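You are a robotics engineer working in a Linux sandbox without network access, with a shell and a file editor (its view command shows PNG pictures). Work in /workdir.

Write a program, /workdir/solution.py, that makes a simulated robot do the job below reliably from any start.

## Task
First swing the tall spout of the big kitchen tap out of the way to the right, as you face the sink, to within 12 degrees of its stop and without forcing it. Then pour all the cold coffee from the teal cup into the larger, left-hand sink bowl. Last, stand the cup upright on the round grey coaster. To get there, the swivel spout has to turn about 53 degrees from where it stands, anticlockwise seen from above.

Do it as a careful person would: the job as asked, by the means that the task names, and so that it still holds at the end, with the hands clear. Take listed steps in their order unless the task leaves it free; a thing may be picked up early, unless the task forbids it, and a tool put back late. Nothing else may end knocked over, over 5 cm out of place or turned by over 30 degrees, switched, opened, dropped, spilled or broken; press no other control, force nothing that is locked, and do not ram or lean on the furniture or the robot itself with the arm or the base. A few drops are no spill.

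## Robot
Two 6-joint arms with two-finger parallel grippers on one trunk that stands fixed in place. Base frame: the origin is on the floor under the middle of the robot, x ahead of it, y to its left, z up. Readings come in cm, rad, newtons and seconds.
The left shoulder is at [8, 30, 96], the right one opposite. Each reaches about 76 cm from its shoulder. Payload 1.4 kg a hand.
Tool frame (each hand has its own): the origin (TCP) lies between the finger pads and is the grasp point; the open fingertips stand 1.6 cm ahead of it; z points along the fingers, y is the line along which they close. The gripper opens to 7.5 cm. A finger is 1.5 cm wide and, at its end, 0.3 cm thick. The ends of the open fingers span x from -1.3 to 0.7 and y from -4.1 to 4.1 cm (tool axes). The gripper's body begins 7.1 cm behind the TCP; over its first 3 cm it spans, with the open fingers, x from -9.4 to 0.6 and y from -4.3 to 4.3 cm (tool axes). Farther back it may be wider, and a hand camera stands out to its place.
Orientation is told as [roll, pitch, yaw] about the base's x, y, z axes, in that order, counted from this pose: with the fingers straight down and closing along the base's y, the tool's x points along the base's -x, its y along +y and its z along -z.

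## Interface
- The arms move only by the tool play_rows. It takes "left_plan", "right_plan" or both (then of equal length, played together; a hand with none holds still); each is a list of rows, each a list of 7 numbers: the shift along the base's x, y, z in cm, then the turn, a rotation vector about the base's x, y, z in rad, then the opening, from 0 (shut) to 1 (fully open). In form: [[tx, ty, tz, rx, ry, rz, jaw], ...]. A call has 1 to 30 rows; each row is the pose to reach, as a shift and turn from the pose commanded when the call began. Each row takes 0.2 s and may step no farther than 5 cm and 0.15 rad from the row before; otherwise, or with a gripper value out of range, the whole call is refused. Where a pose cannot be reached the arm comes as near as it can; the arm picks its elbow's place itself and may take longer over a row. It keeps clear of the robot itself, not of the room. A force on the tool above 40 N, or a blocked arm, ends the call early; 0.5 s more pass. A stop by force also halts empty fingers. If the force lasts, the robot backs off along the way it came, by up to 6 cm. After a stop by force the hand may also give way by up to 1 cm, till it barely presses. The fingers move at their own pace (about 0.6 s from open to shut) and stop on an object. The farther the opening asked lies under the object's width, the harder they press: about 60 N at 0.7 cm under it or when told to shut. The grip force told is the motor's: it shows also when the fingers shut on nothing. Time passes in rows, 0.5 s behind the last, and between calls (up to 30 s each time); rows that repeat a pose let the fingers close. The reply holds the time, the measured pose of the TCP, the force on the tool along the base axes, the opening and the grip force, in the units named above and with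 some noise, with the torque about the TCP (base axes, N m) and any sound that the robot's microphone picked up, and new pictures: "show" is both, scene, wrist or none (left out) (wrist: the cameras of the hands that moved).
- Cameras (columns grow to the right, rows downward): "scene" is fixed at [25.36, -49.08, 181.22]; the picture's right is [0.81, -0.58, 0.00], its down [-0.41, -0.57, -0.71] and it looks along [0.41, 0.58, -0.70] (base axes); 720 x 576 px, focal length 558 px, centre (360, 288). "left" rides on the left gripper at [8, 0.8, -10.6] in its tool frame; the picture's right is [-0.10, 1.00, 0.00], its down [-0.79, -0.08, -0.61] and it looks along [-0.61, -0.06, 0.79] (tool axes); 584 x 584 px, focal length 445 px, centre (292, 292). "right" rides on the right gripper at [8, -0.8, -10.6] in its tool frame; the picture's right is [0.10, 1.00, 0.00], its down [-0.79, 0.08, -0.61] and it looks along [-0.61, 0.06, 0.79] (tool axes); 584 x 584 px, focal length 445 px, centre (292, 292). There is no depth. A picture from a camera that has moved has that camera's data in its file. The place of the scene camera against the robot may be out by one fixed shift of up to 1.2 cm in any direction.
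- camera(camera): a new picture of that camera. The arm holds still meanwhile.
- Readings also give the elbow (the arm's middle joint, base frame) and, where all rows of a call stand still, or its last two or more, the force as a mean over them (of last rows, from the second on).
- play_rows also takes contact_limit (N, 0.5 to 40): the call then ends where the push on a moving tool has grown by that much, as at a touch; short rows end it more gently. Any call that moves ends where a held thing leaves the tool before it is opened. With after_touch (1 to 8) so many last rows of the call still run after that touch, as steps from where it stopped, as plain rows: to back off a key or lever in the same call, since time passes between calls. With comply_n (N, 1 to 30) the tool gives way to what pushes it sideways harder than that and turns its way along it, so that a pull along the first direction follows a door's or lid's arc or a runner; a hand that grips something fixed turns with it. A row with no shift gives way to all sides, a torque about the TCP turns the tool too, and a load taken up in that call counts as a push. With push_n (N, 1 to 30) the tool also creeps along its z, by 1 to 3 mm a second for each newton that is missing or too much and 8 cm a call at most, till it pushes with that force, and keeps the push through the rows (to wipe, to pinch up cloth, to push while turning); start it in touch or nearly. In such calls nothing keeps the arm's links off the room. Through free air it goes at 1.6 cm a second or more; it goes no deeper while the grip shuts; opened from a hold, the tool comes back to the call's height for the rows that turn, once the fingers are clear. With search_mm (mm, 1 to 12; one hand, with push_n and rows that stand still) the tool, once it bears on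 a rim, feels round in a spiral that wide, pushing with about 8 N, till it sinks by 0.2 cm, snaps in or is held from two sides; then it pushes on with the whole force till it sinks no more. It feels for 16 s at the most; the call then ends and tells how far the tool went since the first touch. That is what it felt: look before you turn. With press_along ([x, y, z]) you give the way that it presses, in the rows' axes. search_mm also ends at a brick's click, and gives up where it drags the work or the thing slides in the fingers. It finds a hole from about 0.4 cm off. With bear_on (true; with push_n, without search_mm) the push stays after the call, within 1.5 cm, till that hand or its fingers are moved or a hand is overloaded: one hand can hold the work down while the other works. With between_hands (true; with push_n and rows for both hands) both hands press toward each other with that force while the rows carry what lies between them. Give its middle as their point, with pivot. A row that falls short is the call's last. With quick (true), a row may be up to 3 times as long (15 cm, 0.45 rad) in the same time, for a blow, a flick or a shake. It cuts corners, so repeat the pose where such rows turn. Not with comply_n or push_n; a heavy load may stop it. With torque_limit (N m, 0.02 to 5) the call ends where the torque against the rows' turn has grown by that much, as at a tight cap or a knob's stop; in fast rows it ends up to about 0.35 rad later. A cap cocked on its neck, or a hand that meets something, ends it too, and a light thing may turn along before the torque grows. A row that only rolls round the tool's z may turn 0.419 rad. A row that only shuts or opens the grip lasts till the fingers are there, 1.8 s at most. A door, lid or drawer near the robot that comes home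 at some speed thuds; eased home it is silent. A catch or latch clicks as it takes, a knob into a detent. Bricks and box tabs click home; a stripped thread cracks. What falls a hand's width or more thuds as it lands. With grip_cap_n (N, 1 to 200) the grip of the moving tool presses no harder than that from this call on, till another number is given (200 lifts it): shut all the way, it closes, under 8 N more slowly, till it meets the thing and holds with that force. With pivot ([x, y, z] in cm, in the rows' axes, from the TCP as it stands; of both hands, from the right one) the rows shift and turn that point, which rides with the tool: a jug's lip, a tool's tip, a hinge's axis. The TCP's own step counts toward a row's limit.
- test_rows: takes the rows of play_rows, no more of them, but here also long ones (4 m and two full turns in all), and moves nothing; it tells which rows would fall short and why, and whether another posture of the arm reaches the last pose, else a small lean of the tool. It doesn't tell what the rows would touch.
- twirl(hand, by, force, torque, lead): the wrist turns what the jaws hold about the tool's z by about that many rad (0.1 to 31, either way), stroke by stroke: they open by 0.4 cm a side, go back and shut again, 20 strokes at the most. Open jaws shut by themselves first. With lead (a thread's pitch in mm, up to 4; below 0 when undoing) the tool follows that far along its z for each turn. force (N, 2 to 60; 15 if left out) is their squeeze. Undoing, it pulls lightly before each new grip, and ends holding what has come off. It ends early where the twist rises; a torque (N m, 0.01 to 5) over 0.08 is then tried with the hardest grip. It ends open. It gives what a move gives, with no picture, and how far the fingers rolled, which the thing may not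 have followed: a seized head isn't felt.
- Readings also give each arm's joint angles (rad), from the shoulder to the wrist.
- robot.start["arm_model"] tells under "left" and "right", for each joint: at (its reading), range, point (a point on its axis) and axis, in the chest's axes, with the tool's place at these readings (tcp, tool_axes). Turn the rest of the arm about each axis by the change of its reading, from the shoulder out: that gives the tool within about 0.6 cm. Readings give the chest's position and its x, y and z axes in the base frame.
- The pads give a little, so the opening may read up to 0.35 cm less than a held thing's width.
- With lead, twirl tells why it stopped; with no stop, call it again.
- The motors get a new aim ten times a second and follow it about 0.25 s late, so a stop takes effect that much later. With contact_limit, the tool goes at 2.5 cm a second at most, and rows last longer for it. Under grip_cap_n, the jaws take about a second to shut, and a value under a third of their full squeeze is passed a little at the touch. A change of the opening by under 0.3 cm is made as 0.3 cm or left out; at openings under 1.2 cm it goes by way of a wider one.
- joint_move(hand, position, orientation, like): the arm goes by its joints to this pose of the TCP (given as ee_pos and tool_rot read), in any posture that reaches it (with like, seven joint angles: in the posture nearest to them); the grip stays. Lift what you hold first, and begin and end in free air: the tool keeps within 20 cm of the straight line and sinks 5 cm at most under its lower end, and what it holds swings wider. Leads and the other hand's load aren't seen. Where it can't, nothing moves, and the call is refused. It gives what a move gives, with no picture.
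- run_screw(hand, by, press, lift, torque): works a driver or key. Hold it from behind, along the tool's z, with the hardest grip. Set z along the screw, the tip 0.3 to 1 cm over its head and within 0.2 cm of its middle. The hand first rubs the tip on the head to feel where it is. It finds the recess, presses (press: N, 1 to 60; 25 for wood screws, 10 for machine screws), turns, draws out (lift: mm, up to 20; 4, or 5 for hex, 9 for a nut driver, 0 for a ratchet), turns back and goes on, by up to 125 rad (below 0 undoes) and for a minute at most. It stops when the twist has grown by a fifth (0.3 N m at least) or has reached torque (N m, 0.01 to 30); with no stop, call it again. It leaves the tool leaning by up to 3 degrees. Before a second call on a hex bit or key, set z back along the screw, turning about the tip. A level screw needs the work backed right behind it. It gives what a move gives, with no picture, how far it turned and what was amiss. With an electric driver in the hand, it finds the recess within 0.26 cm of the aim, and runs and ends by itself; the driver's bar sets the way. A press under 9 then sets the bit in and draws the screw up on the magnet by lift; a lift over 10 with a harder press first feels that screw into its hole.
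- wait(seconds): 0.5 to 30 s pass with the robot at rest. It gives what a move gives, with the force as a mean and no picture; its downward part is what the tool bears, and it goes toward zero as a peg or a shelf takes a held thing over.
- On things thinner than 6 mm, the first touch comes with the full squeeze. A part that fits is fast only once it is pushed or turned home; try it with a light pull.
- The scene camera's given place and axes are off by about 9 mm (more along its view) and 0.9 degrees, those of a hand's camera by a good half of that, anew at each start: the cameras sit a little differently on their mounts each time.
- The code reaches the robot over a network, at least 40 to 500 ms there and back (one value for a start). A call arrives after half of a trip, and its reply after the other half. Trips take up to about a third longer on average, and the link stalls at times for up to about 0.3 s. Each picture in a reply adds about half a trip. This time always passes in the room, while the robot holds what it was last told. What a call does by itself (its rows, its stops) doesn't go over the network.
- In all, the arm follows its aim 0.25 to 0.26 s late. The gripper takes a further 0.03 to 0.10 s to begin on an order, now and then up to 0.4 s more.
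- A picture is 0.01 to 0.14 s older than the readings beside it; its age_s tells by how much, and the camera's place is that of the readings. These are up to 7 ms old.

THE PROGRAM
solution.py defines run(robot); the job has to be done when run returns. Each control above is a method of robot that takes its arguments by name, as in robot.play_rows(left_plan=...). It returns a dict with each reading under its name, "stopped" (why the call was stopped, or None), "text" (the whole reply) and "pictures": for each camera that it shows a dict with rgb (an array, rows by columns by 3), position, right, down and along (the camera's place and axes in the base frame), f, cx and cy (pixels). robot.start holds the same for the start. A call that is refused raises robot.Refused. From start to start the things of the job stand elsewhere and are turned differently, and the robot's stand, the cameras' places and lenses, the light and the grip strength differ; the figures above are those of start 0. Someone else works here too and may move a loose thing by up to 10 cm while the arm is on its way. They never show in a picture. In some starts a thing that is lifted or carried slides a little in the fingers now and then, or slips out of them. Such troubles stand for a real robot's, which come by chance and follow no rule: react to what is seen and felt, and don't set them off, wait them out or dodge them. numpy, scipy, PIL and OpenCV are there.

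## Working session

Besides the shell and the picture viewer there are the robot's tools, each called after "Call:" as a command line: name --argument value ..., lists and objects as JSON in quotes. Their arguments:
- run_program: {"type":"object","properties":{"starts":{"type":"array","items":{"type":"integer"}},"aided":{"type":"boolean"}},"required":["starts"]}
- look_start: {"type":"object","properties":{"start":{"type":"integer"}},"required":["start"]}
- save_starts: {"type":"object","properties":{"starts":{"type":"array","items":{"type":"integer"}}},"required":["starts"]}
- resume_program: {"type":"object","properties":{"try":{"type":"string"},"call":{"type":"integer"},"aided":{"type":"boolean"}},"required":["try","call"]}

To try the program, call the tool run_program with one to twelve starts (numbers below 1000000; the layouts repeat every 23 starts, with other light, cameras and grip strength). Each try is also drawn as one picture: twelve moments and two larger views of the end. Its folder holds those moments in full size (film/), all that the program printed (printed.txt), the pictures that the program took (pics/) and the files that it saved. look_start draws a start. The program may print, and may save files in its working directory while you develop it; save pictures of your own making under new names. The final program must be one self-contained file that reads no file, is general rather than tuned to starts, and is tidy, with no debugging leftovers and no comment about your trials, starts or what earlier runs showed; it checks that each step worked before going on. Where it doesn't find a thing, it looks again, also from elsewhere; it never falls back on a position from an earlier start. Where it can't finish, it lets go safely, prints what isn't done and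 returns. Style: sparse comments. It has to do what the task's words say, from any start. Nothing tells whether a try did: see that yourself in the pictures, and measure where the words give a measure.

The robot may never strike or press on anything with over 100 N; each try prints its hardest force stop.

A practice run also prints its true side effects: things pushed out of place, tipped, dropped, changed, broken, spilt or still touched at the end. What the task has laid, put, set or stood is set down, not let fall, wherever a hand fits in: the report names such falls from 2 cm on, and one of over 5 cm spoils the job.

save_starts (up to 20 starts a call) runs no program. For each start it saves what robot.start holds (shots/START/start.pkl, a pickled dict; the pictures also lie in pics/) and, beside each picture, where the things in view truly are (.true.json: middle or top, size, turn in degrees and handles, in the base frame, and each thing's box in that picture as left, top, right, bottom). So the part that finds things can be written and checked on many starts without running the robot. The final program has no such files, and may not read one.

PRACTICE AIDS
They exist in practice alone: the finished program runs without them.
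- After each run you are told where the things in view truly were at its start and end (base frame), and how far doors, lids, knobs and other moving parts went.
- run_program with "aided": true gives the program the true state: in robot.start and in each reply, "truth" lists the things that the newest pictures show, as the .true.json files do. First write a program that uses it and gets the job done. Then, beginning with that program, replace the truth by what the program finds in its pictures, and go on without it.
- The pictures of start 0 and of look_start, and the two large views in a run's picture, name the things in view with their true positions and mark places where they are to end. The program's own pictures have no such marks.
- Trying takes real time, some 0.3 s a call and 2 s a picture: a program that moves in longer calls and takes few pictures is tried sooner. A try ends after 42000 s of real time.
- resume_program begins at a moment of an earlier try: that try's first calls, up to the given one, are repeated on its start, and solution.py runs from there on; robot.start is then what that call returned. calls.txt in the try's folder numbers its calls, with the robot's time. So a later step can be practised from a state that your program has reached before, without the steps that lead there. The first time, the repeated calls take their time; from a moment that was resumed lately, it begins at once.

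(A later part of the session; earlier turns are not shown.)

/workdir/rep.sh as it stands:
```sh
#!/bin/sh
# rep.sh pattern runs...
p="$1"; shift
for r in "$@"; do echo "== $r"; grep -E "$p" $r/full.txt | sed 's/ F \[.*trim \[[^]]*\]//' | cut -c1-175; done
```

Call:
run_program --starts '[46,47,48,49,50,51,52,54,55,58,59,62]' --aided true

```text
start 46: the program ran to its end; ended at 156 s after 65 calls; force stops 0; side effects: none; picture: runs/011_start46/film.png
truly, at the start (base frame, cm): swivel spout middle [89.0, -13.7, 113.7], turned to -35.0 degrees (shut -49.0, open 21.0); teal coffee cup middle [61.0, 25.9, 95.8], turned -105.0 degrees; sink middle [69.3, -6.6, 77.5], turned -90.0 degrees; slate coaster middle [47.3, 25.2, 91.8], turned 102.0 degrees; blue sponge middle [65.0, -28.7, 88.9]; cutlery drawer middle [64.6, 42.3, 77.7], slid to 0.0 (shut 0.0, open 44.5)
truly, at the end (base frame, cm): swivel spout middle [90.7, -20.6, 113.7], turned to 13.9 degrees (shut -49.0, open 21.0); teal coffee cup middle [47.5, 23.5, 96.4], turned -113.0 degrees; sink middle [69.3, -6.6, 77.5], turned -90.0 degrees; slate coaster middle [47.3, 25.2, 91.8], turned 101.0 degrees; blue sponge middle [65.0, -28.7, 88.9]
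truly, parts that move: swivel spout turns from -49 (shut) to 21 (open) degrees: -35 at the start, -36.5 to 13.9 on the way, 13.9 at the end; cutlery drawer slides from 0 (shut) to 445 (open) mm: 0 at the start, 0 to 0 on the way, 0 at the end; tap lever turns from 0 (shut) to 48 (open) degrees: 0 at the start, 0 to 0 on the way, 0 at the end; hand soap pump slides from 0 (shut) to 12 (open) mm: -0 at the start, -0 to -0 on the way, -0 at the end; counter soap pump slides from 0 (shut) to 13 (open) mm: -0 at the start, -0 to -0 on the way, -0 at the end; filter tap lever turns from 0 (shut) to 50 (open) degrees: -0 at the start, -0 to -0 on the way, -0 at the end
The spout has been swung by about 48 degrees.
The cup has been tipped by about 111 degrees over the big bowl.
The cup stands on the coaster.

start 47: the program ran to its end; ended at 193 s after 90 calls; force stops 0; side effects: none; picture: runs/011_start47/film.png
truly, at the start (base frame, cm): swivel spout middle [79.0, -13.7, 113.7], turned to -35.0 degrees (shut -49.0, open 21.0); teal coffee cup middle [51.7, 27.9, 95.8], turned -110.0 degrees; sink middle [59.3, -6.6, 77.5], turned -90.0 degrees; slate coaster middle [40.0, 20.4, 91.8], turned 178.0 degrees; blue sponge middle [55.0, -28.7, 88.9]; sink stopper middle [51.0, 2.0, 69.4], turned -90.0 degrees; cutlery drawer middle [54.6, 42.3, 77.7], slid to 0.0 (shut 0.0, open 44.5); fork middle [63.8, 14.8, 102.6], turned -90.0 degrees; tap lever middle [86.5, -27.1, 100.5], turned to 0.0 degrees (shut 0.0, open 48.0); fork middle [65.3, 14.9, 102.5], turned -90.0 degrees; note card middle [84.6, -26.4, 106.6], turned -82.0 degrees; black crock middle [66.8, 48.8, 98.8], turned -90.0 degrees; green bowl middle [65.1, 32.1, 99.6], turned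 -91.0 degrees; fork middle [62.3, 17.7, 102.4], turned 90.0 degrees
truly, at the end (base frame, cm): swivel spout middle [80.8, -20.8, 113.7], turned to 15.5 degrees (shut -49.0, open 21.0); teal coffee cup middle [40.5, 18.6, 96.4], turned -102.0 degrees; sink middle [59.3, -6.6, 77.5], turned -90.0 degrees; slate coaster middle [39.8, 20.4, 91.8], turned 178.0 degrees; blue sponge middle [55.0, -28.7, 88.9]; fork middle [62.3, 17.7, 102.4], turned 90.0 degrees; green bowl middle [65.1, 32.1, 99.6], turned -91.0 degrees; fork middle [63.8, 14.8, 102.6], turned -90.0 degrees; red serving spoon middle [66.7, 18.5, 106.4], turned 103.0 degrees; fork middle [65.3, 14.9, 102.5], turned -90.0 degrees; cutlery drawer middle [54.6, 42.3, 77.7], slid to 0.0 (shut 0.0, open 44.5); black crock middle [66.8, 48.8, 98.8], turned -90.0 degrees
truly, parts that move: swivel spout turns from -49 (shut) to 21 (open) degrees: -35 at the start, -35.5 to 15.5 on the way, 15.5 at the end; cutlery drawer slides from 0 (shut) to 445 (open) mm: 0 at the start, 0 to 0 on the way, 0 at the end; tap lever turns from 0 (shut) to 48 (open) degrees: 0 at the start, 0 to 0 on the way, 0 at the end; hand soap pump slides from 0 (shut) to 12 (open) mm: -0 at the start, -0 to -0 on the way, -0 at the end; counter soap pump slides from 0 (shut) to 13 (open) mm: -0 at the start, -0 to -0 on the way, -0 at the end
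The spout has been swung by about 50 degrees.
Taking the cup anew: the cup has slid in the fingers
The cup has been tipped by about 108 degrees over the big bowl.
The cup stands on the coaster.

start 48: the program ran to its end; ended at 156 s after 67 calls; force stops 0; side effects: none; picture: runs/011_start48/film.png
truly, at the start (base frame, cm): swivel spout middle [79.0, -18.7, 113.7], turned to -35.0 degrees (shut -49.0, open 21.0); teal coffee cup middle [52.0, 17.1, 95.8], turned -96.0 degrees; sink middle [59.3, -11.6, 77.5], turned -90.0 degrees; slate coaster middle [39.8, 15.4, 91.8], turned 111.0 degrees; blue sponge middle [54.0, -23.5, 69.5]; sink stopper middle [51.0, -3.0, 69.4], turned -90.0 degrees; fork middle [63.8, 9.8, 102.6], turned -90.0 degrees; fork middle [65.3, 9.9, 102.5], turned -90.0 degrees; fork middle [62.3, 12.7, 102.4], turned 90.0 degrees; cutlery drawer middle [54.6, 37.3, 77.7], slid to 0.0 (shut 0.0, open 44.5); tap lever middle [86.5, -32.1, 100.5], turned to 0.0 degrees (shut 0.0, open 48.0); note card middle [84.6, -31.4, 106.6], turned -82.0 degrees; black crock middle [66.8, 43.8, 98.8], turned -90.0 degrees; red serving spoon middle [66.7, 13.5, 106.4], turned 103.0 degrees
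truly, at the end (base frame, cm): swivel spout middle [80.9, -25.9, 113.7], turned to 16.3 degrees (shut -49.0, open 21.0); teal coffee cup middle [40.2, 13.7, 96.4], turned -71.0 degrees; sink middle [59.3, -11.6, 77.5], turned -90.0 degrees; slate coaster middle [39.8, 15.4, 91.8], turned 111.0 degrees; green bowl middle [65.1, 27.1, 99.6], turned -91.0 degrees; fork middle [62.3, 12.7, 102.4], turned 90.0 degrees; cutlery drawer middle [54.6, 37.3, 77.7], slid to 0.0 (shut 0.0, open 44.5); fork middle [63.8, 9.8, 102.6], turned -90.0 degrees; red serving spoon middle [66.7, 13.5, 106.4], turned 103.0 degrees; black crock middle [66.8, 43.8, 98.8], turned -90.0 degrees; fork middle [65.3, 9.9, 102.5], turned -90.0 degrees
truly, parts that move: swivel spout turns from -49 (shut) to 21 (open) degrees: -35 at the start, -35.1 to 16.3 on the way, 16.3 at the end; cutlery drawer slides from 0 (shut) to 445 (open) mm: 0 at the start, 0 to 0 on the way, 0 at the end; tap lever turns from 0 (shut) to 48 (open) degrees: 0 at the start, 0 to 0 on the way, 0 at the end; hand soap pump slides from 0 (shut) to 12 (open) mm: -0 at the start, -0 to -0 on the way, -0 at the end; counter soap pump slides from 0 (shut) to 13 (open) mm: -0 at the start, -0 to -0 on the way, -0 at the end
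The spout has been swung by about 52 degrees.
The cup has been tipped by about 108 degrees over the big bowl.
The cup stands on the coaster.

start 49: the program ran to its end; ended at 189 s after 98 calls; force stops 0; side effects: none; picture: runs/011_start49/film.png
truly, at the start (base frame, cm): swivel spout middle [89.0, -13.7, 113.7], turned to -35.0 degrees (shut -49.0, open 21.0); teal coffee cup middle [61.1, 21.4, 95.8], turned 64.0 degrees; sink middle [69.3, -6.6, 77.5], turned -90.0 degrees; slate coaster middle [47.7, 34.3, 91.8], turned -64.0 degrees; cutlery drawer middle [64.6, 42.3, 77.7], slid to 0.0 (shut 0.0, open 44.5)
truly, at the end (base frame, cm): swivel spout middle [90.9, -20.9, 113.7], turned to 16.5 degrees (shut -49.0, open 21.0); teal coffee cup middle [48.7, 33.0, 96.4], turned 27.0 degrees; sink middle [69.3, -6.6, 77.5], turned -90.0 degrees; slate coaster middle [47.7, 34.3, 91.8], turned -64.0 degrees; blue sponge middle [65.0, -28.7, 88.9]
truly, parts that move: swivel spout turns from -49 (shut) to 21 (open) degrees: -35 at the start, -35 to 16.5 on the way, 16.5 at the end; cutlery drawer slides from 0 (shut) to 445 (open) mm: 0 at the start, 0 to 0 on the way, 0 at the end; tap lever turns from 0 (shut) to 48 (open) degrees: 0 at the start, 0 to 0 on the way, 0 at the end; hand soap pump slides from 0 (shut) to 12 (open) mm: -0 at the start, -0 to -0 on the way, -0 at the end; counter soap pump slides from 0 (shut) to 13 (open) mm: -0 at the start, -0 to -0 on the way, -0 at the end
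The spout has been swung by about 51 degrees.
The cup has been tipped by about 108 degrees over the big bowl.
The cup stands on the coaster.

start 50: the program ran to its end; ended at 210 s after 92 calls; force stops 0; side effects: none; picture: runs/011_start50/film.png
truly, at the start (base frame, cm): swivel spout middle [79.0, 11.3, 113.7], turned to -35.0 degrees (shut -49.0, open 21.0); teal coffee cup middle [50.8, 52.4, 95.8], turned -16.0 degrees; sink middle [59.3, 18.4, 77.5], turned -90.0 degrees; slate coaster middle [35.6, 52.0, 91.8], turned 69.0 degrees; blue sponge middle [55.0, -3.7, 88.9]; sink stopper middle [51.0, 27.0, 69.4], turned -90.0 degrees; fork middle [63.8, 39.8, 102.6], turned -90.0 degrees; fork middle [62.3, 42.7, 102.4], turned 90.0 degrees; fork middle [65.3, 39.9, 102.5], turned -90.0 degrees; dessert spoon middle [64.8, -38.4, 100.8], turned 92.0 degrees; dessert spoon middle [66.2, -38.4, 100.8], turned 93.0 degrees; disposer plate middle [56.7, -19.3, 59.4], turned to 0.0 degrees (shut 0.0, open 360.0); pink rag middle [43.9, -49.1, 92.2], its own corners [[47.6, -37.6, 92.0], [56.3, -46.9, 91.8], [44.2, -62.6, 91.9], [30.7, -48.0, 91.9]], 86% lying open; dessert spoon middle [67.7, -38.4, 100.8], turned 93.0 degrees; red serving spoon middle [66.7, 43.5, 106.4], turned 103.0 degrees; dessert spoon middle [69.1, -38.4, 100.8], turned 94.0 degrees
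truly, at the end (base frame, cm): swivel spout middle [81.1, 3.9, 113.7], turned to 17.9 degrees (shut -49.0, open 21.0); teal coffee cup middle [38.2, 52.6, 96.4], turned 4.0 degrees; sink middle [59.3, 18.4, 77.5], turned -90.0 degrees; slate coaster middle [35.6, 52.0, 91.8], turned 69.0 degrees; pink rag middle [43.9, -49.1, 92.2], its own corners [[47.6, -37.6, 92.0], [56.3, -46.9, 91.8], [44.2, -62.6, 91.9], [30.7, -48.0, 91.9]], 86% lying open; fork middle [62.3, 42.7, 102.4], turned 90.0 degrees; fork middle [63.8, 39.8, 102.6], turned -90.0 degrees; dessert spoon middle [64.8, -38.4, 100.8], turned 92.0 degrees; fork middle [65.3, 39.9, 102.5], turned -90.0 degrees; dessert spoon middle [66.2, -38.4, 100.8], turned 93.0 degrees; dessert spoon middle [67.7, -38.4, 100.8], turned 93.0 degrees; red serving spoon middle [66.7, 43.5, 106.4], turned 103.0 degrees; blue sponge middle [55.0, -3.7, 88.9]; dessert spoon middle [69.1, -38.4, 100.8], turned 94.0 degrees
truly, parts that move: swivel spout turns from -49 (shut) to 21 (open) degrees: -35 at the start, -35 to 17.9 on the way, 17.9 at the end; disposer plate turns from 0 (shut) to 360 (open) degrees: 0 at the start, 0 to 0 on the way, 0 at the end; cutlery drawer slides from 0 (shut) to 445 (open) mm: 0 at the start, 0 to 0 on the way, 0 at the end; tap lever turns from 0 (shut) to 48 (open) degrees: 0 at the start, 0 to 0 on the way, 0 at the end; hand soap pump slides from 0 (shut) to 12 (open) mm: -0 at the start, -0 to -0 on the way, -0 at the end; counter soap pump slides from 0 (shut) to 13 (open) mm: -0 at the start, -0 to -0 on the way, -0 at the end; filter tap lever turns from 0 (shut) to 50 (open) degrees: -0 at the start, -0 to -0 on the way, -0 at the end
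The spout has been swung by about 52 degrees.
The cup has been tipped by about 111 degrees over the big bowl.
Taking the cup anew: the cup has slid in the fingers
The cup stands on the coaster.

start 51: the program ran to its end; ended at 143 s after 67 calls; force stops 0; side effects: none; picture: runs/011_start51/film.png
truly, at the start (base frame, cm): swivel spout middle [84.0, -13.7, 113.7], turned to -35.0 degrees (shut -49.0, open 21.0); teal coffee cup middle [57.8, 19.7, 95.8], turned -85.0 degrees; sink middle [64.3, -6.6, 77.5], turned -90.0 degrees; slate coaster middle [41.5, 29.8, 91.8], turned -115.0 degrees; blue sponge middle [60.0, -28.7, 88.9]; sink stopper middle [56.0, 2.0, 69.4], turned -90.0 degrees; disposer plate middle [61.7, -44.3, 59.4], turned to 0.0 degrees (shut 0.0, open 360.0); fork middle [68.8, 14.8, 102.6], turned -90.0 degrees; fork middle [70.3, 14.9, 102.5], turned -90.0 degrees; cutlery drawer middle [59.6, 42.3, 77.7], slid to 0.0 (shut 0.0, open 44.5)
truly, at the end (base frame, cm): swivel spout middle [85.9, -20.9, 113.7], turned to 16.2 degrees (shut -49.0, open 21.0); teal coffee cup middle [43.1, 28.4, 96.4], turned -46.0 degrees; sink middle [64.3, -6.6, 77.5], turned -90.0 degrees; slate coaster middle [41.5, 29.8, 91.8], turned -115.0 degrees; blue sponge middle [60.0, -28.7, 88.9]; fork middle [67.3, 17.7, 102.4], turned 90.0 degrees; green bowl middle [70.1, 32.1, 99.6], turned -91.0 degrees; fork middle [68.8, 14.8, 102.6], turned -90.0 degrees; cutlery drawer middle [59.6, 42.3, 77.7], slid to 0.0 (shut 0.0, open 44.5)
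truly, parts that move: swivel spout turns from -49 (shut) to 21 (open) degrees: -35 at the start, -35.1 to 16.2 on the way, 16.2 at the end; disposer plate turns from 0 (shut) to 360 (open) degrees: 0 at the start, 0 to 0 on the way, 0 at the end; cutlery drawer slides from 0 (shut) to 445 (open) mm: 0 at the start, 0 to 0 on the way, 0 at the end; tap lever turns from 0 (shut) to 48 (open) degrees: 0 at the start, 0 to 0 on the way, 0 at the end; hand soap pump slides from 0 (shut) to 12 (open) mm: -0 at the start, -0 to -0 on the way, -0 at the end; counter soap pump slides from 0 (shut) to 13 (open) mm: -0 at the start, -0 to -0 on the way, -0 at the end
The spout has been swung by about 51 degrees.
The cup has been tipped by about 109 degrees over the big bowl.
The cup stands on the coaster.

start 52: the program ran to its end; ended at 132 s after 65 calls; force stops 0; side effects: none; picture: runs/011_start52/film.png
truly, at the start (base frame, cm): swivel spout middle [84.0, -13.7, 113.7], turned to -35.0 degrees (shut -49.0, open 21.0); teal coffee cup middle [56.8, 23.5, 95.8], turned -97.0 degrees; sink middle [64.3, -6.6, 77.5], turned -90.0 degrees; slate coaster middle [38.5, 28.2, 91.8], turned 112.0 degrees; blue sponge middle [60.0, -28.7, 88.9]; sink stopper middle [56.0, 2.0, 69.4], turned -90.0 degrees; disposer plate middle [61.7, -44.3, 59.4], turned to 0.0 degrees (shut 0.0, open 360.0); fork middle [68.8, 14.8, 102.6], turned -90.0 degrees; fork middle [70.3, 14.9, 102.5], turned -90.0 degrees; cutlery drawer middle [59.6, 42.3, 77.7], slid to 0.0 (shut 0.0, open 44.5)
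truly, at the end (base frame, cm): swivel spout middle [86.0, -21.0, 113.7], turned to 16.9 degrees (shut -49.0, open 21.0); teal coffee cup middle [38.5, 26.9, 96.4], turned -108.0 degrees; sink middle [64.3, -6.6, 77.5], turned -90.0 degrees; slate coaster middle [38.5, 28.2, 91.8], turned 112.0 degrees; blue sponge middle [60.0, -28.7, 88.9]; fork middle [67.3, 17.7, 102.4], turned 90.0 degrees; green bowl middle [70.1, 32.1, 99.6], turned -91.0 degrees; fork middle [68.8, 14.8, 102.6], turned -90.0 degrees; cutlery drawer middle [59.6, 42.3, 77.7], slid to 0.0 (shut 0.0, open 44.5)
truly, parts that move: swivel spout turns from -49 (shut) to 21 (open) degrees: -35 at the start, -35 to 16.9 on the way, 16.9 at the end; disposer plate turns from 0 (shut) to 360 (open) degrees: 0 at the start, 0 to 0 on the way, 0 at the end; cutlery drawer slides from 0 (shut) to 445 (open) mm: 0 at the start, 0 to 0 on the way, 0 at the end; tap lever turns from 0 (shut) to 48 (open) degrees: 0 at the start, 0 to 0 on the way, 0 at the end; hand soap pump slides from 0 (shut) to 12 (open) mm: -0 at the start, -0 to -0 on the way, -0 at the end; counter soap pump slides from 0 (shut) to 13 (open) mm: -0 at the start, -0 to -0 on the way, -0 at the end
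The spout has been swung by about 51 degrees.
The cup has been tipped by about 111 degrees over the big bowl.
The cup stands on the coaster.

start 54: the program ran to its end; ended at 149 s after 65 calls; force stops 0; side effects: none; picture: runs/011_start54/film.png
truly, at the start (base frame, cm): swivel spout middle [84.0, -13.7, 113.7], turned to -35.0 degrees (shut -49.0, open 21.0); teal coffee cup middle [55.3, 23.6, 95.8], turned -9.0 degrees; sink middle [64.3, -6.6, 77.5], turned -90.0 degrees; slate coaster middle [46.4, 35.3, 91.8], turned 14.0 degrees; blue sponge middle [60.0, -28.7, 88.9]; sink stopper middle [56.0, 2.0, 69.4], turned -90.0 degrees; disposer plate middle [61.7, -44.3, 59.4], turned to 0.0 degrees (shut 0.0, open 360.0); fork middle [68.8, 14.8, 102.6], turned -90.0 degrees; fork middle [70.3, 14.9, 102.5], turned -90.0 degrees; cutlery drawer middle [59.6, 42.3, 77.7], slid to 0.0 (shut 0.0, open 44.5)
truly, at the end (base frame, cm): swivel spout middle [86.0, -21.0, 113.7], turned to 17.2 degrees (shut -49.0, open 21.0); teal coffee cup middle [47.8, 35.4, 96.4], turned 1.0 degrees; sink middle [64.3, -6.6, 77.5], turned -90.0 degrees; slate coaster middle [46.4, 35.3, 91.8], turned 14.0 degrees; blue sponge middle [60.0, -28.7, 88.9]; fork middle [67.3, 17.7, 102.4], turned 90.0 degrees; green bowl middle [70.1, 32.1, 99.6], turned -91.0 degrees; fork middle [68.8, 14.8, 102.6], turned -90.0 degrees; cutlery drawer middle [59.6, 42.3, 77.7], slid to 0.0 (shut 0.0, open 44.5)
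truly, parts that move: swivel spout turns from -49 (shut) to 21 (open) degrees: -35 at the start, -35.1 to 17.2 on the way, 17.2 at the end; disposer plate turns from 0 (shut) to 360 (open) degrees: 0 at the start, 0 to 0 on the way, 0 at the end; cutlery drawer slides from 0 (shut) to 445 (open) mm: 0 at the start, 0 to 0 on the way, 0 at the end; tap lever turns from 0 (shut) to 48 (open) degrees: 0 at the start, 0 to 0 on the way, 0 at the end; hand soap pump slides from 0 (shut) to 12 (open) mm: -0 at the start, -0 to -0 on the way, -0 at the end; counter soap pump slides from 0 (shut) to 13 (open) mm: -0 at the start, -0 to -0 on the way, -0 at the end; filter tap lever turns from 0 (shut) to 50 (open) degrees: -0 at the start, -0 to -0 on the way, -0 at the end
The spout has been swung by about 51 degrees.
The cup has been tipped by about 111 degrees over the big bowl.
The cup stands on the coaster.

start 55: the program ran to its end; ended at 277 s after 149 calls; force stops 0; side effects: none; picture: runs/011_start55/film.png
truly, at the start (base frame, cm): swivel spout middle [89.0, -18.7, 113.7], turned to -35.0 degrees (shut -49.0, open 21.0); teal coffee cup middle [59.5, 15.2, 95.8], turned 175.0 degrees; sink middle [69.3, -11.6, 77.5], turned -90.0 degrees; slate coaster middle [49.7, 28.9, 91.8], turned -26.0 degrees; blue sponge middle [65.0, -33.7, 88.9]; cutlery drawer middle [64.6, 37.3, 77.7], slid to 0.0 (shut 0.0, open 44.5)
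truly, at the end (base frame, cm): swivel spout middle [90.7, -25.6, 113.7], turned to 14.1 degrees (shut -49.0, open 21.0); teal coffee cup middle [50.4, 27.3, 96.4], turned -90.0 degrees; sink middle [69.3, -11.6, 77.5], turned -90.0 degrees; slate coaster middle [49.7, 28.9, 91.8], turned -26.0 degrees; blue sponge middle [65.0, -33.7, 88.9]
truly, parts that move: swivel spout turns from -49 (shut) to 21 (open) degrees: -35 at the start, -36.4 to 14.1 on the way, 14.1 at the end; cutlery drawer slides from 0 (shut) to 445 (open) mm: 0 at the start, 0 to 0 on the way, 0 at the end; tap lever turns from 0 (shut) to 48 (open) degrees: 0 at the start, 0 to 0 on the way, 0 at the end; hand soap pump slides from 0 (shut) to 12 (open) mm: -0 at the start, -0 to -0 on the way, -0 at the end; counter soap pump slides from 0 (shut) to 13 (open) mm: -0 at the start, -0 to -0 on the way, -0 at the end
The spout has been swung by about 49 degrees.
Taking the cup anew: the cup has slid in the fingers
   STOPPED 79 stopped in row 4 (left hand): the held thing left the tool; the commanded pose is now the measured one
Taking the cup anew: stopped in row 4 (left hand): the held thing left the tool; the commanded pose is now the measured one
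Taking the cup anew: the cup has slid in the fingers
The cup has been tipped by about 112 degrees over the big bowl.
The cup stands on the coaster.

start 58: the program ran to its end; ended at 153 s after 65 calls; force stops 0; side effects: none; picture: runs/011_start58/film.png
truly, at the start (base frame, cm): swivel spout middle [84.0, -13.7, 113.7], turned to -35.0 degrees (shut -49.0, open 21.0); teal coffee cup middle [56.4, 23.2, 95.8], turned 175.0 degrees; sink middle [64.3, -6.6, 77.5], turned -90.0 degrees; slate coaster middle [45.4, 36.3, 91.8], turned 106.0 degrees; blue sponge middle [60.0, -28.7, 88.9]; sink stopper middle [56.0, 2.0, 69.4], turned -90.0 degrees; fork middle [68.8, 14.8, 102.6], turned -90.0 degrees; cutlery drawer middle [59.6, 42.3, 77.7], slid to 0.0 (shut 0.0, open 44.5); fork middle [70.3, 14.9, 102.5], turned -90.0 degrees
truly, at the end (base frame, cm): swivel spout middle [85.7, -20.6, 113.7], turned to 14.1 degrees (shut -49.0, open 21.0); teal coffee cup middle [43.9, 35.9, 96.4], turned -175.0 degrees; sink middle [64.3, -6.6, 77.5], turned -90.0 degrees; slate coaster middle [45.4, 36.3, 91.8], turned 106.0 degrees; blue sponge middle [60.0, -28.7, 88.9]; fork middle [67.3, 17.7, 102.4], turned 90.0 degrees; green bowl middle [70.1, 32.1, 99.6], turned -91.0 degrees; fork middle [68.8, 14.8, 102.6], turned -90.0 degrees
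truly, parts that move: swivel spout turns from -49 (shut) to 21 (open) degrees: -35 at the start, -35.9 to 14.1 on the way, 14.1 at the end; cutlery drawer slides from 0 (shut) to 445 (open) mm: 0 at the start, 0 to 0 on the way, 0 at the end; tap lever turns from 0 (shut) to 48 (open) degrees: 0 at the start, 0 to 0 on the way, 0 at the end; hand soap pump slides from 0 (shut) to 12 (open) mm: -0 at the start, -0 to -0 on the way, -0 at the end; counter soap pump slides from 0 (shut) to 13 (open) mm: -0 at the start, -0 to -0 on the way, -0 at the end
The spout has been swung by about 51 degrees.
The cup has been tipped by about 109 degrees over the big bowl.
The cup stands on the coaster.

start 59: the program ran to its end; ended at 192 s after 99 calls; force stops 0; side effects: none; picture: runs/011_start59/film.png
truly, at the start (base frame, cm): swivel spout middle [89.0, -8.7, 113.7], turned to -35.0 degrees (shut -49.0, open 21.0); teal coffee cup middle [59.7, 26.0, 95.8], turned 83.0 degrees; sink middle [69.3, -1.6, 77.5], turned -90.0 degrees; slate coaster middle [44.0, 39.9, 91.8], turned -108.0 degrees; blue sponge middle [65.0, -23.7, 88.9]; cutlery drawer middle [64.6, 47.3, 77.7], slid to 0.0 (shut 0.0, open 44.5); sink stopper middle [61.0, 7.0, 69.4], turned -90.0 degrees; fork middle [72.3, 22.7, 102.4], turned 90.0 degrees
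truly, at the end (base frame, cm): swivel spout middle [91.0, -16.0, 113.7], turned to 17.3 degrees (shut -49.0, open 21.0); teal coffee cup middle [45.0, 42.1, 96.4], turned 100.0 degrees; sink middle [69.3, -1.6, 77.5], turned -90.0 degrees; slate coaster middle [44.0, 39.9, 91.8], turned -108.0 degrees; blue sponge middle [65.0, -23.7, 88.9]
truly, parts that move: swivel spout turns from -49 (shut) to 21 (open) degrees: -35 at the start, -35 to 17.3 on the way, 17.3 at the end; cutlery drawer slides from 0 (shut) to 445 (open) mm: 0 at the start, 0 to 0 on the way, 0 at the end; tap lever turns from 0 (shut) to 48 (open) degrees: 0 at the start, 0 to 0 on the way, 0 at the end; hand soap pump slides from 0 (shut) to 12 (open) mm: -0 at the start, -0 to -0 on the way, -0 at the end; counter soap pump slides from 0 (shut) to 13 (open) mm: -0 at the start, -0 to -0 on the way, -0 at the end
The spout has been swung by about 51 degrees.
The cup has been tipped by about 106 degrees over the big bowl.
Taking the cup anew: the cup has slid in the fingers
The cup stands on the coaster.

start 62: the program ran to its end; ended at 136 s after 63 calls; force stops 0; side effects: none; picture: runs/011_start62/film.png
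truly, at the start (base frame, cm): swivel spout middle [89.0, -13.7, 113.7], turned to -35.0 degrees (shut -49.0, open 21.0); teal coffee cup middle [60.8, 27.9, 95.8], turned -150.0 degrees; sink middle [69.3, -6.6, 77.5], turned -90.0 degrees; slate coaster middle [46.5, 29.6, 91.8], turned -142.0 degrees; blue sponge middle [65.0, -28.7, 88.9]; cutlery drawer middle [64.6, 42.3, 77.7], slid to 0.0 (shut 0.0, open 44.5)
truly, at the end (base frame, cm): swivel spout middle [90.7, -20.6, 113.7], turned to 14.2 degrees (shut -49.0, open 21.0); teal coffee cup middle [45.9, 29.0, 96.4], turned -136.0 degrees; sink middle [69.3, -6.6, 77.5], turned -90.0 degrees; slate coaster middle [46.5, 29.6, 91.8], turned -142.0 degrees; blue sponge middle [65.0, -28.7, 88.9]
truly, parts that move: swivel spout turns from -49 (shut) to 21 (open) degrees: -35 at the start, -35.2 to 14.2 on the way, 14.2 at the end; cutlery drawer slides from 0 (shut) to 445 (open) mm: 0 at the start, 0 to 0 on the way, 0 at the end; tap lever turns from 0 (shut) to 48 (open) degrees: 0 at the start, 0 to 0 on the way, 0 at the end; hand soap pump slides from 0 (shut) to 12 (open) mm: -0 at the start, -0 to -0 on the way, -0 at the end; counter soap pump slides from 0 (shut) to 13 (open) mm: -0 at the start, -0 to -0 on the way, -0 at the end
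The spout has been swung by about 50 degrees.
The cup has been tipped by about 110 degrees over the big bowl.
The cup stands on the coaster.
```

```bash
cd /workdir && ./rep.sh 'FIT held|true cup|Taking|STOPPED|thud|sound|pinch/grip|FIT handle' runs/011_start55 runs/011_start47 runs/011_start50 runs/011_start59 runs/011_start49| sed 's/err \[[^]]*\] \[[^]]*\]//; s/ off \[.*//' 
```

```text
== runs/011_start55
FIT handle 176 ERR 1
FIT held #36 ok rim [ 0.17 -0.18  0.2 ] [ 0.8  1.1 -0. ] edges 0.63 fill 0.85
   37 t67 pick_cup/pinch/grip left [62.3 18.2 98.8]  w 1.25 
FIT held #38 ok rim [0.25 0.12 0.25] [ 0.7  0.1 -0. ] edges 0.68 fill 0.88
   true cup [58.4, 15.4, 97.8] tilt 10 [92.6, 103.0] yaw 177.0 w 0.96 thought 5
FIT held #41 ok rim [-0.65 -0.17 -0.11] [ 0.3 12.  -0. ] edges 0.62 fill 0.84
   true cup [51.3, 4.7, 98.0] tilt 7 [93.0, 103.0] yaw 167.0 w 0.96 thought 0
FIT held #45 ok rim [-0.03 -0.01 -0.14] [-0.1  0.1  0. ] edges 0.70 fill 0.98
   true cup [64.9, -6.1, 101.9] tilt 104 [97.0, 106.9] yaw 83.0 w 0.77 thought 109
FIT held #49 ok rim [ 0.06 -0.05 -0.07] [ 1.7  6.  -0.1] edges 0.70 fill 0.88
Taking the cup anew: the cup has slid in the fingers
FIT handle -176 ERR 0
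FIT handle -176 ERR 0
FIT held #73 ok rim [-0.36  0.35 -0.29] [ 0.2 -2.6  0. ] edges 0.61 fill 1.00
   74 t137 pick_cup/pinch/grip left [50.2 18.8 98.5]  w 1.02 
FIT held #75 ok rim [ 0.26 -0.03 -0.31] [-0.6 -0.4 -0. ] edges 0.68 fill 0.96
   true cup [46.1, 15.9, 99.1] tilt 3 [94.5, 103.7] yaw -162.0 w 1.02 thought 7
FIT held #78 ok rim [ 0.06 -0.06 -0.05] [-0.2 -0.6 -0. ] edges 0.72 fill 1.00
   STOPPED 79 stopped in row 4 (left hand): the held thing left the tool; the commanded pose is now the measured one
Taking the cup anew: stopped in row 4 (left hand): the held thing left the tool; the commanded pose is now the measured one
FIT handle -128 ERR 3
FIT held #89 ok rim [ 0.16 -0.1   0.25] [ 0.6 -0.9 -0. ] edges 0.59 fill 0.92
   90 t158 pick_cup/pinch/grip left [51.3 21.4 98.4]  w 1.12 
FIT held #91 ok rim [-0.07  0.02  0.14] [0.3 1.3 0. ] edges 0.75 fill 0.97
   true cup [48.2, 17.4, 99.2] tilt 3 [94.8, 103.6] yaw -120.0 w 1.12 thought 8
FIT held #94 ok rim [ 0.05  0.   -0.05] [-0.6  0.3 -0. ] edges 0.79 fill 0.96
   true cup [55.3, 0.7, 98.9] tilt 5 [94.1, 103.8] yaw -134.0 w 0.96 thought 1
FIT held #98 ok rim [-0.23 -0.02 -0.07] [-1.1  6.2 -0. ] edges 0.78 fill 0.95
   true cup [65.0, -6.7, 100.7] tilt 104 [93.3, 108.2] yaw 63.0 w 0.74 thought 111
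FIT held #102 ok rim [-0.07  0.02 -0.11] [ 3.5  8.7 -0.1] edges 0.78 fill 0.91
Taking the cup anew: the cup has slid in the fingers
FIT handle -120 ERR 1
FIT held #118 ok rim [-1.1   0.64  0.54] [1.9 2.5 0.1] edges 0.65 fill 1.00
FIT held #120 ok rim [-0.53  0.61 -0.04] [ 1.9 -0.5  0. ] edges 0.71 fill 0.99
   121 t219 pick_cup/pinch/grip left [56.9 19.4 98.9]  w 1.12 
FIT held #122 ok rim [ 0.16  0.07 -0.22] [ 0.8  0.7 -0. ] edges 0.73 fill 1.00
   true cup [54.8, 15.0, 98.9] tilt 3 [94.3, 103.5] yaw -102.0 w 1.09 thought 5
FIT held #125 ok rim [ 0.01 -0.11 -0.01] [-1.2  1.5 -0. ] edges 0.77 fill 1.00
   true cup [55.2, 0.7, 99.0] tilt 4 [94.3, 103.7] yaw -127.0 w 1.06 thought 1
FIT held #129 ok rim [-0.18 -0.15 -0.02] [-1.4  3.4 -0. ] edges 0.77 fill 1.00
   true cup [64.7, -5.8, 101.2] tilt 110 [93.7, 108.7] yaw 56.0 w 1.06 thought 112
FIT held #133 ok rim [ 0.03  0.09 -0.06] [ 1.5 -0.6  0. ] edges 0.78 fill 0.90
   true cup [53.3, 2.2, 97.4] tilt 5 [92.7, 102.2] yaw -117.0 w 0.8 thought 1
   true cup [55.8, 14.0, 97.4] tilt 5 [92.7, 102.1] yaw -103.0 w 0.8 thought 0
   true cup [51.4, 26.5, 97.2] tilt 5 [92.5, 101.9] yaw -89.0 w 0.8 thought 0
FIT held #140 ok rim [-0.04 -0.05  0.01] [ 2.1 10.2 -0.2] edges 0.71 fill 1.00
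== runs/011_start47
FIT handle -112 ERR -2
FIT held #34 ok rim [-0.05 -0.18  0.77] [ 1.1  2.4 -0. ] edges 0.67 fill 0.89
FIT held #36 ok rim [ 0.21 -0.32 -0.32] [-0.4 -1.4 -0. ] edges 0.79 fill 0.95
   37 t76 pick_cup/pinch/grip left [52.7 33.  99. ]  w 1.01 
FIT held #38 ok rim [ 0.31  0.12 -0.14] [ 0.3 -1.  -0. ] edges 0.76 fill 0.97
   true cup [50.9, 28.2, 98.7] tilt 1 [94.4, 103.1] yaw -101.0 w 1.01 thought 4
FIT held #41 ok rim [-0.28 -0.08  0.01] [-0.5  1.   0.1] edges 0.78 fill 0.94
   true cup [55.2, 0.7, 96.6] tilt 2 [92.1, 101.0] yaw -128.0 w 0.58 thought 0
FIT held #45 ok rim [ 0.41 -0.35 -1.83] [-1.1  4.  -0. ] edges 0.79 fill 0.88
Taking the cup anew: the cup has slid in the fingers
FIT handle -112 ERR -3
FIT held #61 ok rim [-0.36  0.12 -0.19] [-0.8 -2.5  0. ] edges 0.72 fill 0.91
   62 t127 pick_cup/pinch/grip left [49.3 23.7 98.7]  w 0.94 
FIT held #63 ok rim [ 0.03 -0.17 -0.38] [ 0.2  6.  -0.1] edges 0.68 fill 0.98
   true cup [48.0, 18.9, 98.4] tilt 3 [93.9, 103.0] yaw -88.0 w 0.94 thought 1
FIT held #66 ok rim [-0.09  0.03  0.1 ] [-0.   1.5  0. ] edges 0.73 fill 0.96
   true cup [55.9, 0.4, 98.6] tilt 8 [93.7, 103.5] yaw -118.0 w 0.79 thought 0
FIT held #70 ok rim [-0.02  0.04  0.15] [ 1.6  7.2 -0.1] edges 0.80 fill 0.87
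   true cup [65.6, -6.8, 100.5] tilt 105 [93.4, 107.6] yaw 38.0 w 0.77 thought 108
FIT held #74 ok rim [-0.07 -0.06 -0.07] [0.1 0.1 0. ] edges 0.79 fill 0.86
   true cup [45.9, 6.8, 98.3] tilt 4 [93.6, 102.9] yaw -115.0 w 0.77 thought 1
   true cup [49.0, 18.6, 97.6] tilt 9 [92.7, 102.4] yaw -101.0 w 0.72 thought 1
   true cup [40.4, 18.8, 97.3] tilt 9 [92.4, 102.2] yaw -103.0 w 0.72 thought 0
FIT held #81 ok rim [ 0.1  -0.02 -0.49] [ 1.1  6.8 -0.1] edges 0.64 fill 0.87
== runs/011_start50
FIT handle 172 ERR -172
FIT held #38 ok rim [ 0.37  0.39 -0.65] [ 0.9 -1.8  0. ] edges 0.78 fill 0.79
FIT held #40 ok rim [0.33 0.29 0.1 ] [ 0.1 -2.2  0. ] edges 0.71 fill 0.88
   41 t91 pick_cup/pinch/grip left [51.1 49.9 97.2]  w 1.26 
FIT held #42 ok rim [ 0.11 -0.    0.06] [ 0.7 -2.8 -0. ] edges 0.76 fill 0.85
   true cup [49.1, 51.4, 98.3] tilt 0 [94.0, 102.6] yaw -10.0 w 1.23 thought 3
FIT held #45 ok rim [-0.28 -0.   -0.04] [ 1.   1.4 -0.1] edges 0.77 fill 0.81
   true cup [61.9, 15.4, 99.4] tilt 3 [94.9, 103.9] yaw -54.0 w 1.23 thought 0
FIT held #49 ok rim [-0.01  0.02 -0.04] [0.3 1.1 0. ] edges 0.85 fill 1.00
   true cup [65.8, 19.0, 105.0] tilt 112 [97.9, 112.2] yaw 49.0 w 1.2 thought 111
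FIT held #53 ok rim [-0.04 -0.01 -0.14] [-0.1  1.1 -0. ] edges 0.77 fill 0.86
   true cup [45.2, 35.2, 99.7] tilt 15 [93.9, 105.5] yaw -46.0 w 0.81 thought 0
   true cup [47.6, 48.1, 99.2] tilt 15 [93.5, 105.0] yaw -30.0 w 0.81 thought 0
   true cup [38.2, 52.4, 98.5] tilt 14 [92.8, 104.2] yaw -19.0 w 0.81 thought 0
FIT held #60 ok rim [ 0.29  0.23 -0.3 ] [-1.3 16.8  0. ] edges 0.70 fill 0.75
Taking the cup anew: the cup has slid in the fingers
FIT handle -28 ERR 3
FIT held #74 ok rim [ 0.96 -0.49  0.28] [ 0.5 -1.6 -0.1] edges 0.65 fill 0.99
   75 t178 pick_cup/pinch/grip left [44.2 51.3 97.4]  w 0.95 
FIT held #76 ok rim [-0.08  0.    0.21] [ 2.2  4.6 -0. ] edges 0.72 fill 0.92
   true cup [45.2, 47.4, 98.8] tilt 6 [93.9, 103.7] yaw -19.0 w 0.95 thought 2
FIT held #79 ok rim [ 0.14 -0.04 -0.06] [ 0.3 -0.2 -0.1] edges 0.79 fill 0.94
   true cup [45.2, 47.4, 98.8] tilt 6 [93.9, 103.7] yaw -19.0 w 0.95 thought 2
   true cup [47.1, 48.1, 99.3] tilt 5 [94.6, 104.0] yaw -14.0 w 0.95 thought 0
   true cup [38.0, 52.1, 98.6] tilt 5 [93.9, 103.3] yaw -2.0 w 0.95 thought 0
FIT held #84 ok rim [-0.02 -0.02  0.01] [ 0.1  0.9 -0. ] edges 0.73 fill 0.76
== runs/011_start59
FIT handle 88 ERR 5
FIT held #35 ok rim [-0.22 -0.3   0.82] [-0.4  1.2 -0. ] edges 0.72 fill 0.77
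FIT held #37 ok rim [-0.41 -0.21 -0.62] [ 1.4 -1.  -0. ] edges 0.68 fill 0.88
   39 t74 pick_cup/pinch/grip left [58.6 21.1 99. ]  w 1.16 
FIT held #40 ok rim [0.12 0.18 0.42] [1.4 1.3 0.1] edges 0.73 fill 0.99
   true cup [59.0, 26.5, 98.7] tilt 4 [94.2, 103.3] yaw 77.0 w 1.16 thought 5
FIT held #43 ok rim [-0.14 -0.06  0.1 ] [-0.8  2.  -0. ] edges 0.75 fill 0.98
   true cup [55.9, 3.5, 98.7] tilt 2 [94.2, 103.1] yaw 75.0 w 1.16 thought 0
FIT held #47 ok rim [-0.17  0.01 -0.02] [-0.5  3.   0. ] edges 0.80 fill 0.97
   true cup [67.9, -2.2, 100.3] tilt 102 [93.0, 107.6] yaw -121.0 w 0.9 thought 111
FIT held #51 ok rim [-0.25 -0.09 -0.13] [-3.  11.8  0.1] edges 0.73 fill 0.93
   true cup [53.5, 16.1, 98.1] tilt 1 [93.7, 102.5] yaw 79.0 w 0.84 thought 0
   true cup [55.6, 27.7, 97.5] tilt 4 [92.9, 102.0] yaw 92.0 w 0.81 thought 0
   true cup [44.9, 41.8, 97.7] tilt 4 [93.1, 102.3] yaw 111.0 w 0.81 thought 0
FIT held #58 ok rim [-0.18  0.01 -0.01] [-2.2  8.7  0.1] edges 0.71 fill 0.81
Taking the cup anew: the cup has slid in the fingers
FIT handle 116 ERR 5
FIT handle 96 ERR -1
FIT held #78 ok rim [-1.16 -0.42  1.4 ] [-1.6  4.5 -0.1] edges 0.68 fill 0.79
FIT held #80 ok rim [ 0.14 -0.52 -0.24] [-0.2  0.3 -0. ] edges 0.61 fill 0.97
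   81 t160 pick_cup/pinch/grip left [60.9 29.  99.9]  w 0.84 
FIT held #82 ok rim [-0.03  0.2  -0.48] [-0.4  9.5  0.1] edges 0.71 fill 1.00
   true cup [61.8, 33.9, 98.6] tilt 8 [93.8, 103.4] yaw 71.0 w 0.84 thought 6
FIT held #85 ok rim [ 0.04  0.02 -0.02] [0.1 0.2 0. ] edges 0.79 fill 0.99
   true cup [61.8, 33.9, 98.6] tilt 8 [93.8, 103.4] yaw 71.0 w 0.84 thought 6
   true cup [56.1, 28.1, 97.4] tilt 2 [92.9, 101.8] yaw 84.0 w 0.84 thought 0
   true cup [45.0, 42.1, 97.4] tilt 2 [92.9, 101.9] yaw 103.0 w 0.84 thought 0
FIT held #90 ok rim [ 0.1   0.01 -0.08] [0.4 0.1 0. ] edges 0.77 fill 0.80
== runs/011_start49
FIT handle 56 ERR -8
FIT handle 60 ERR -4
FIT held #44 ok rim [1.54 0.06 1.31] [-1.5  4.3  0. ] edges 0.55 fill 0.90
FIT held #46 ok rim [-0.39  0.24  0.24] [-1.4 -0.3 -0. ] edges 0.65 fill 0.88
   47 t87 pick_cup/pinch/grip left [62.7 17.6 97. ]  w 1.2 
FIT held #48 ok rim [-0.35  0.06  0.21] [-0.5  1.4 -0. ] edges 0.79 fill 0.92
   true cup [60.8, 21.6, 99.0] tilt 8 [93.8, 104.1] yaw 54.0 w 0.84 thought 6
FIT held #51 ok rim [-0.02  0.03 -0.  ] [-1.5  9.4  0.2] edges 0.77 fill 0.93
   true cup [50.8, -2.4, 100.1] tilt 4 [95.4, 104.9] yaw 16.0 w 0.84 thought 2
FIT held #55 ok rim [ 0.01  0.05 -0.04] [ 0.1 -0.1  0. ] edges 0.72 fill 0.85
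   true cup [61.9, -6.7, 106.0] tilt 115 [98.3, 113.8] yaw -7.0 w 0.78 thought 108
FIT held #59 ok rim [-0.   -0.02 -0.09] [-0.   1.5  0. ] edges 0.76 fill 0.81
   true cup [52.9, 6.2, 100.4] tilt 6 [95.5, 105.4] yaw 24.0 w 0.78 thought 0
   true cup [54.7, 19.3, 99.8] tilt 6 [94.9, 104.7] yaw 38.0 w 0.78 thought 1
   true cup [49.0, 34.4, 98.5] tilt 6 [93.6, 103.4] yaw 54.0 w 0.78 thought 1
FIT held #66 ok rim [-0.04  0.04 -0.04] [0.2 1.9 0. ] edges 0.65 fill 0.87
FIT handle 148 ERR 100
FIT held #79 ok rim [-0.75  0.08  0.81] [-1.8  1.2 -0. ] edges 0.63 fill 0.79
FIT held #81 ok rim [-0.05  0.3   0.03] [-1.  -0.7  0. ] edges 0.56 fill 0.94
   82 t158 pick_cup/pinch/grip left [50.6 29.8 97.2]  w 1.16 
FIT held #83 ok rim [ 0.13  0.15 -0.15] [-0.3 -0.3  0.1] edges 0.67 fill 0.87
   true cup [48.9, 33.6, 99.5] tilt 3 [95.0, 104.0] yaw 35.0 w 1.12 thought 5
FIT held #86 ok rim [-0.19  0.01  0.05] [ 0.8  2.8 -0. ] edges 0.66 fill 0.91
   true cup [48.5, 32.7, 99.2] tilt 11 [93.8, 104.6] yaw 29.0 w 1.0 thought 0
FIT held #89 ok rim [-0.25  0.05 -0.15] [ 1.5  5.1 -0. ] edges 0.64 fill 0.83
```

```bash
cd /workdir && for r in runs/011_*; do echo -n "${r#runs/} "; grep 'FIT coaster' $r/full.txt | sed -E 's/FIT coaster #([0-9]+) (\w)\w+ (\w+).*edges ([-0-9.]+) fill ([-0-9.]+) ERR \[ *([-0-9.]+) +([-0-9.]+).*/\2:\3(\6,\7)/; s/NONE.*/--/' | tr '\n' ' '; echo; done
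```

```text
011_start46 s:ok(-0.12,0.29) l:ok(0.31,-0.05) s:ok(-0.27,0.34) s:ok(-0.11,0.23) s:ok(-0.19,0.31) s:-- 
011_start47 s:ok(1.85,1.23) l:ok(-0.58,0.2) s:ok(1.45,0.9) s:ok(1.45,0.97) s:ok(1.5,0.35) s:ok(1.6,0.47) 
011_start48 s:ok(15.78,11.85) l:-- l:ok(0.36,-0.22) l:ok(0.17,-0.32) s:-- s:-- 
011_start49 s:ok(10.23,-2.07) l:-- l:ok(0.57,-1.38) l:ok(0.18,-1.) s:ok(-2.41,0.65) s:ok(-2.41,0.69) s:-- s:-- 
011_start50 s:ok(-0.22,1.02) l:ok(0.08,-0.08) s:ok(-0.29,0.74) s:ok(-0.29,0.76) s:ok(-0.37,0.8) s:ok(-0.36,0.84) s:ok(-0.39,0.88) s:ok(-0.37,0.95) 
011_start51 s:ok(0.92,4.71) l:ok(0.4,0.2) l:ok(0.34,0.02) s:ok(0.62,3.61) s:ok(0.62,3.63) s:ok(0.6,4.58) s:ok(0.52,4.39) 
011_start52 s:ok(1.59,2.05) l:ok(0.27,0.1) s:ok(1.14,1.33) s:ok(1.15,1.38) s:ok(1.44,2.13) s:ok(1.41,1.85) 
011_start54 s:ok(-0.55,1.44) l:ok(0.18,0.22) s:ok(-0.42,1.37) s:ok(-0.41,1.39) s:-- s:-- 
011_start55 s:ok(0.27,0.37) l:ok(0.37,-0.18) s:-- s:ok(0.35,0.32) s:ok(0.42,0.31) s:ok(0.29,0.46) 
011_start58 s:ok(1.35,1.84) l:ok(0.06,0.25) s:ok(1.1,1.55) s:ok(1.09,1.52) s:-- s:-- 
011_start59 s:ok(-1.39,-1.33) l:ok(0.35,0.51) s:ok(-1.31,-1.13) s:ok(-1.32,-1.09) s:ok(-1.47,-1.29) s:ok(-1.48,-1.23) s:ok(-1.47,-1.22) s:ok(-1.49,-1.21) 
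011_start62 s:ok(-0.96,0.87) l:ok(0.26,0.41) s:ok(-0.79,0.9) s:ok(-0.78,0.92) s:ok(-1.08,0.86) s:ok(-1.04,1.08) 
```

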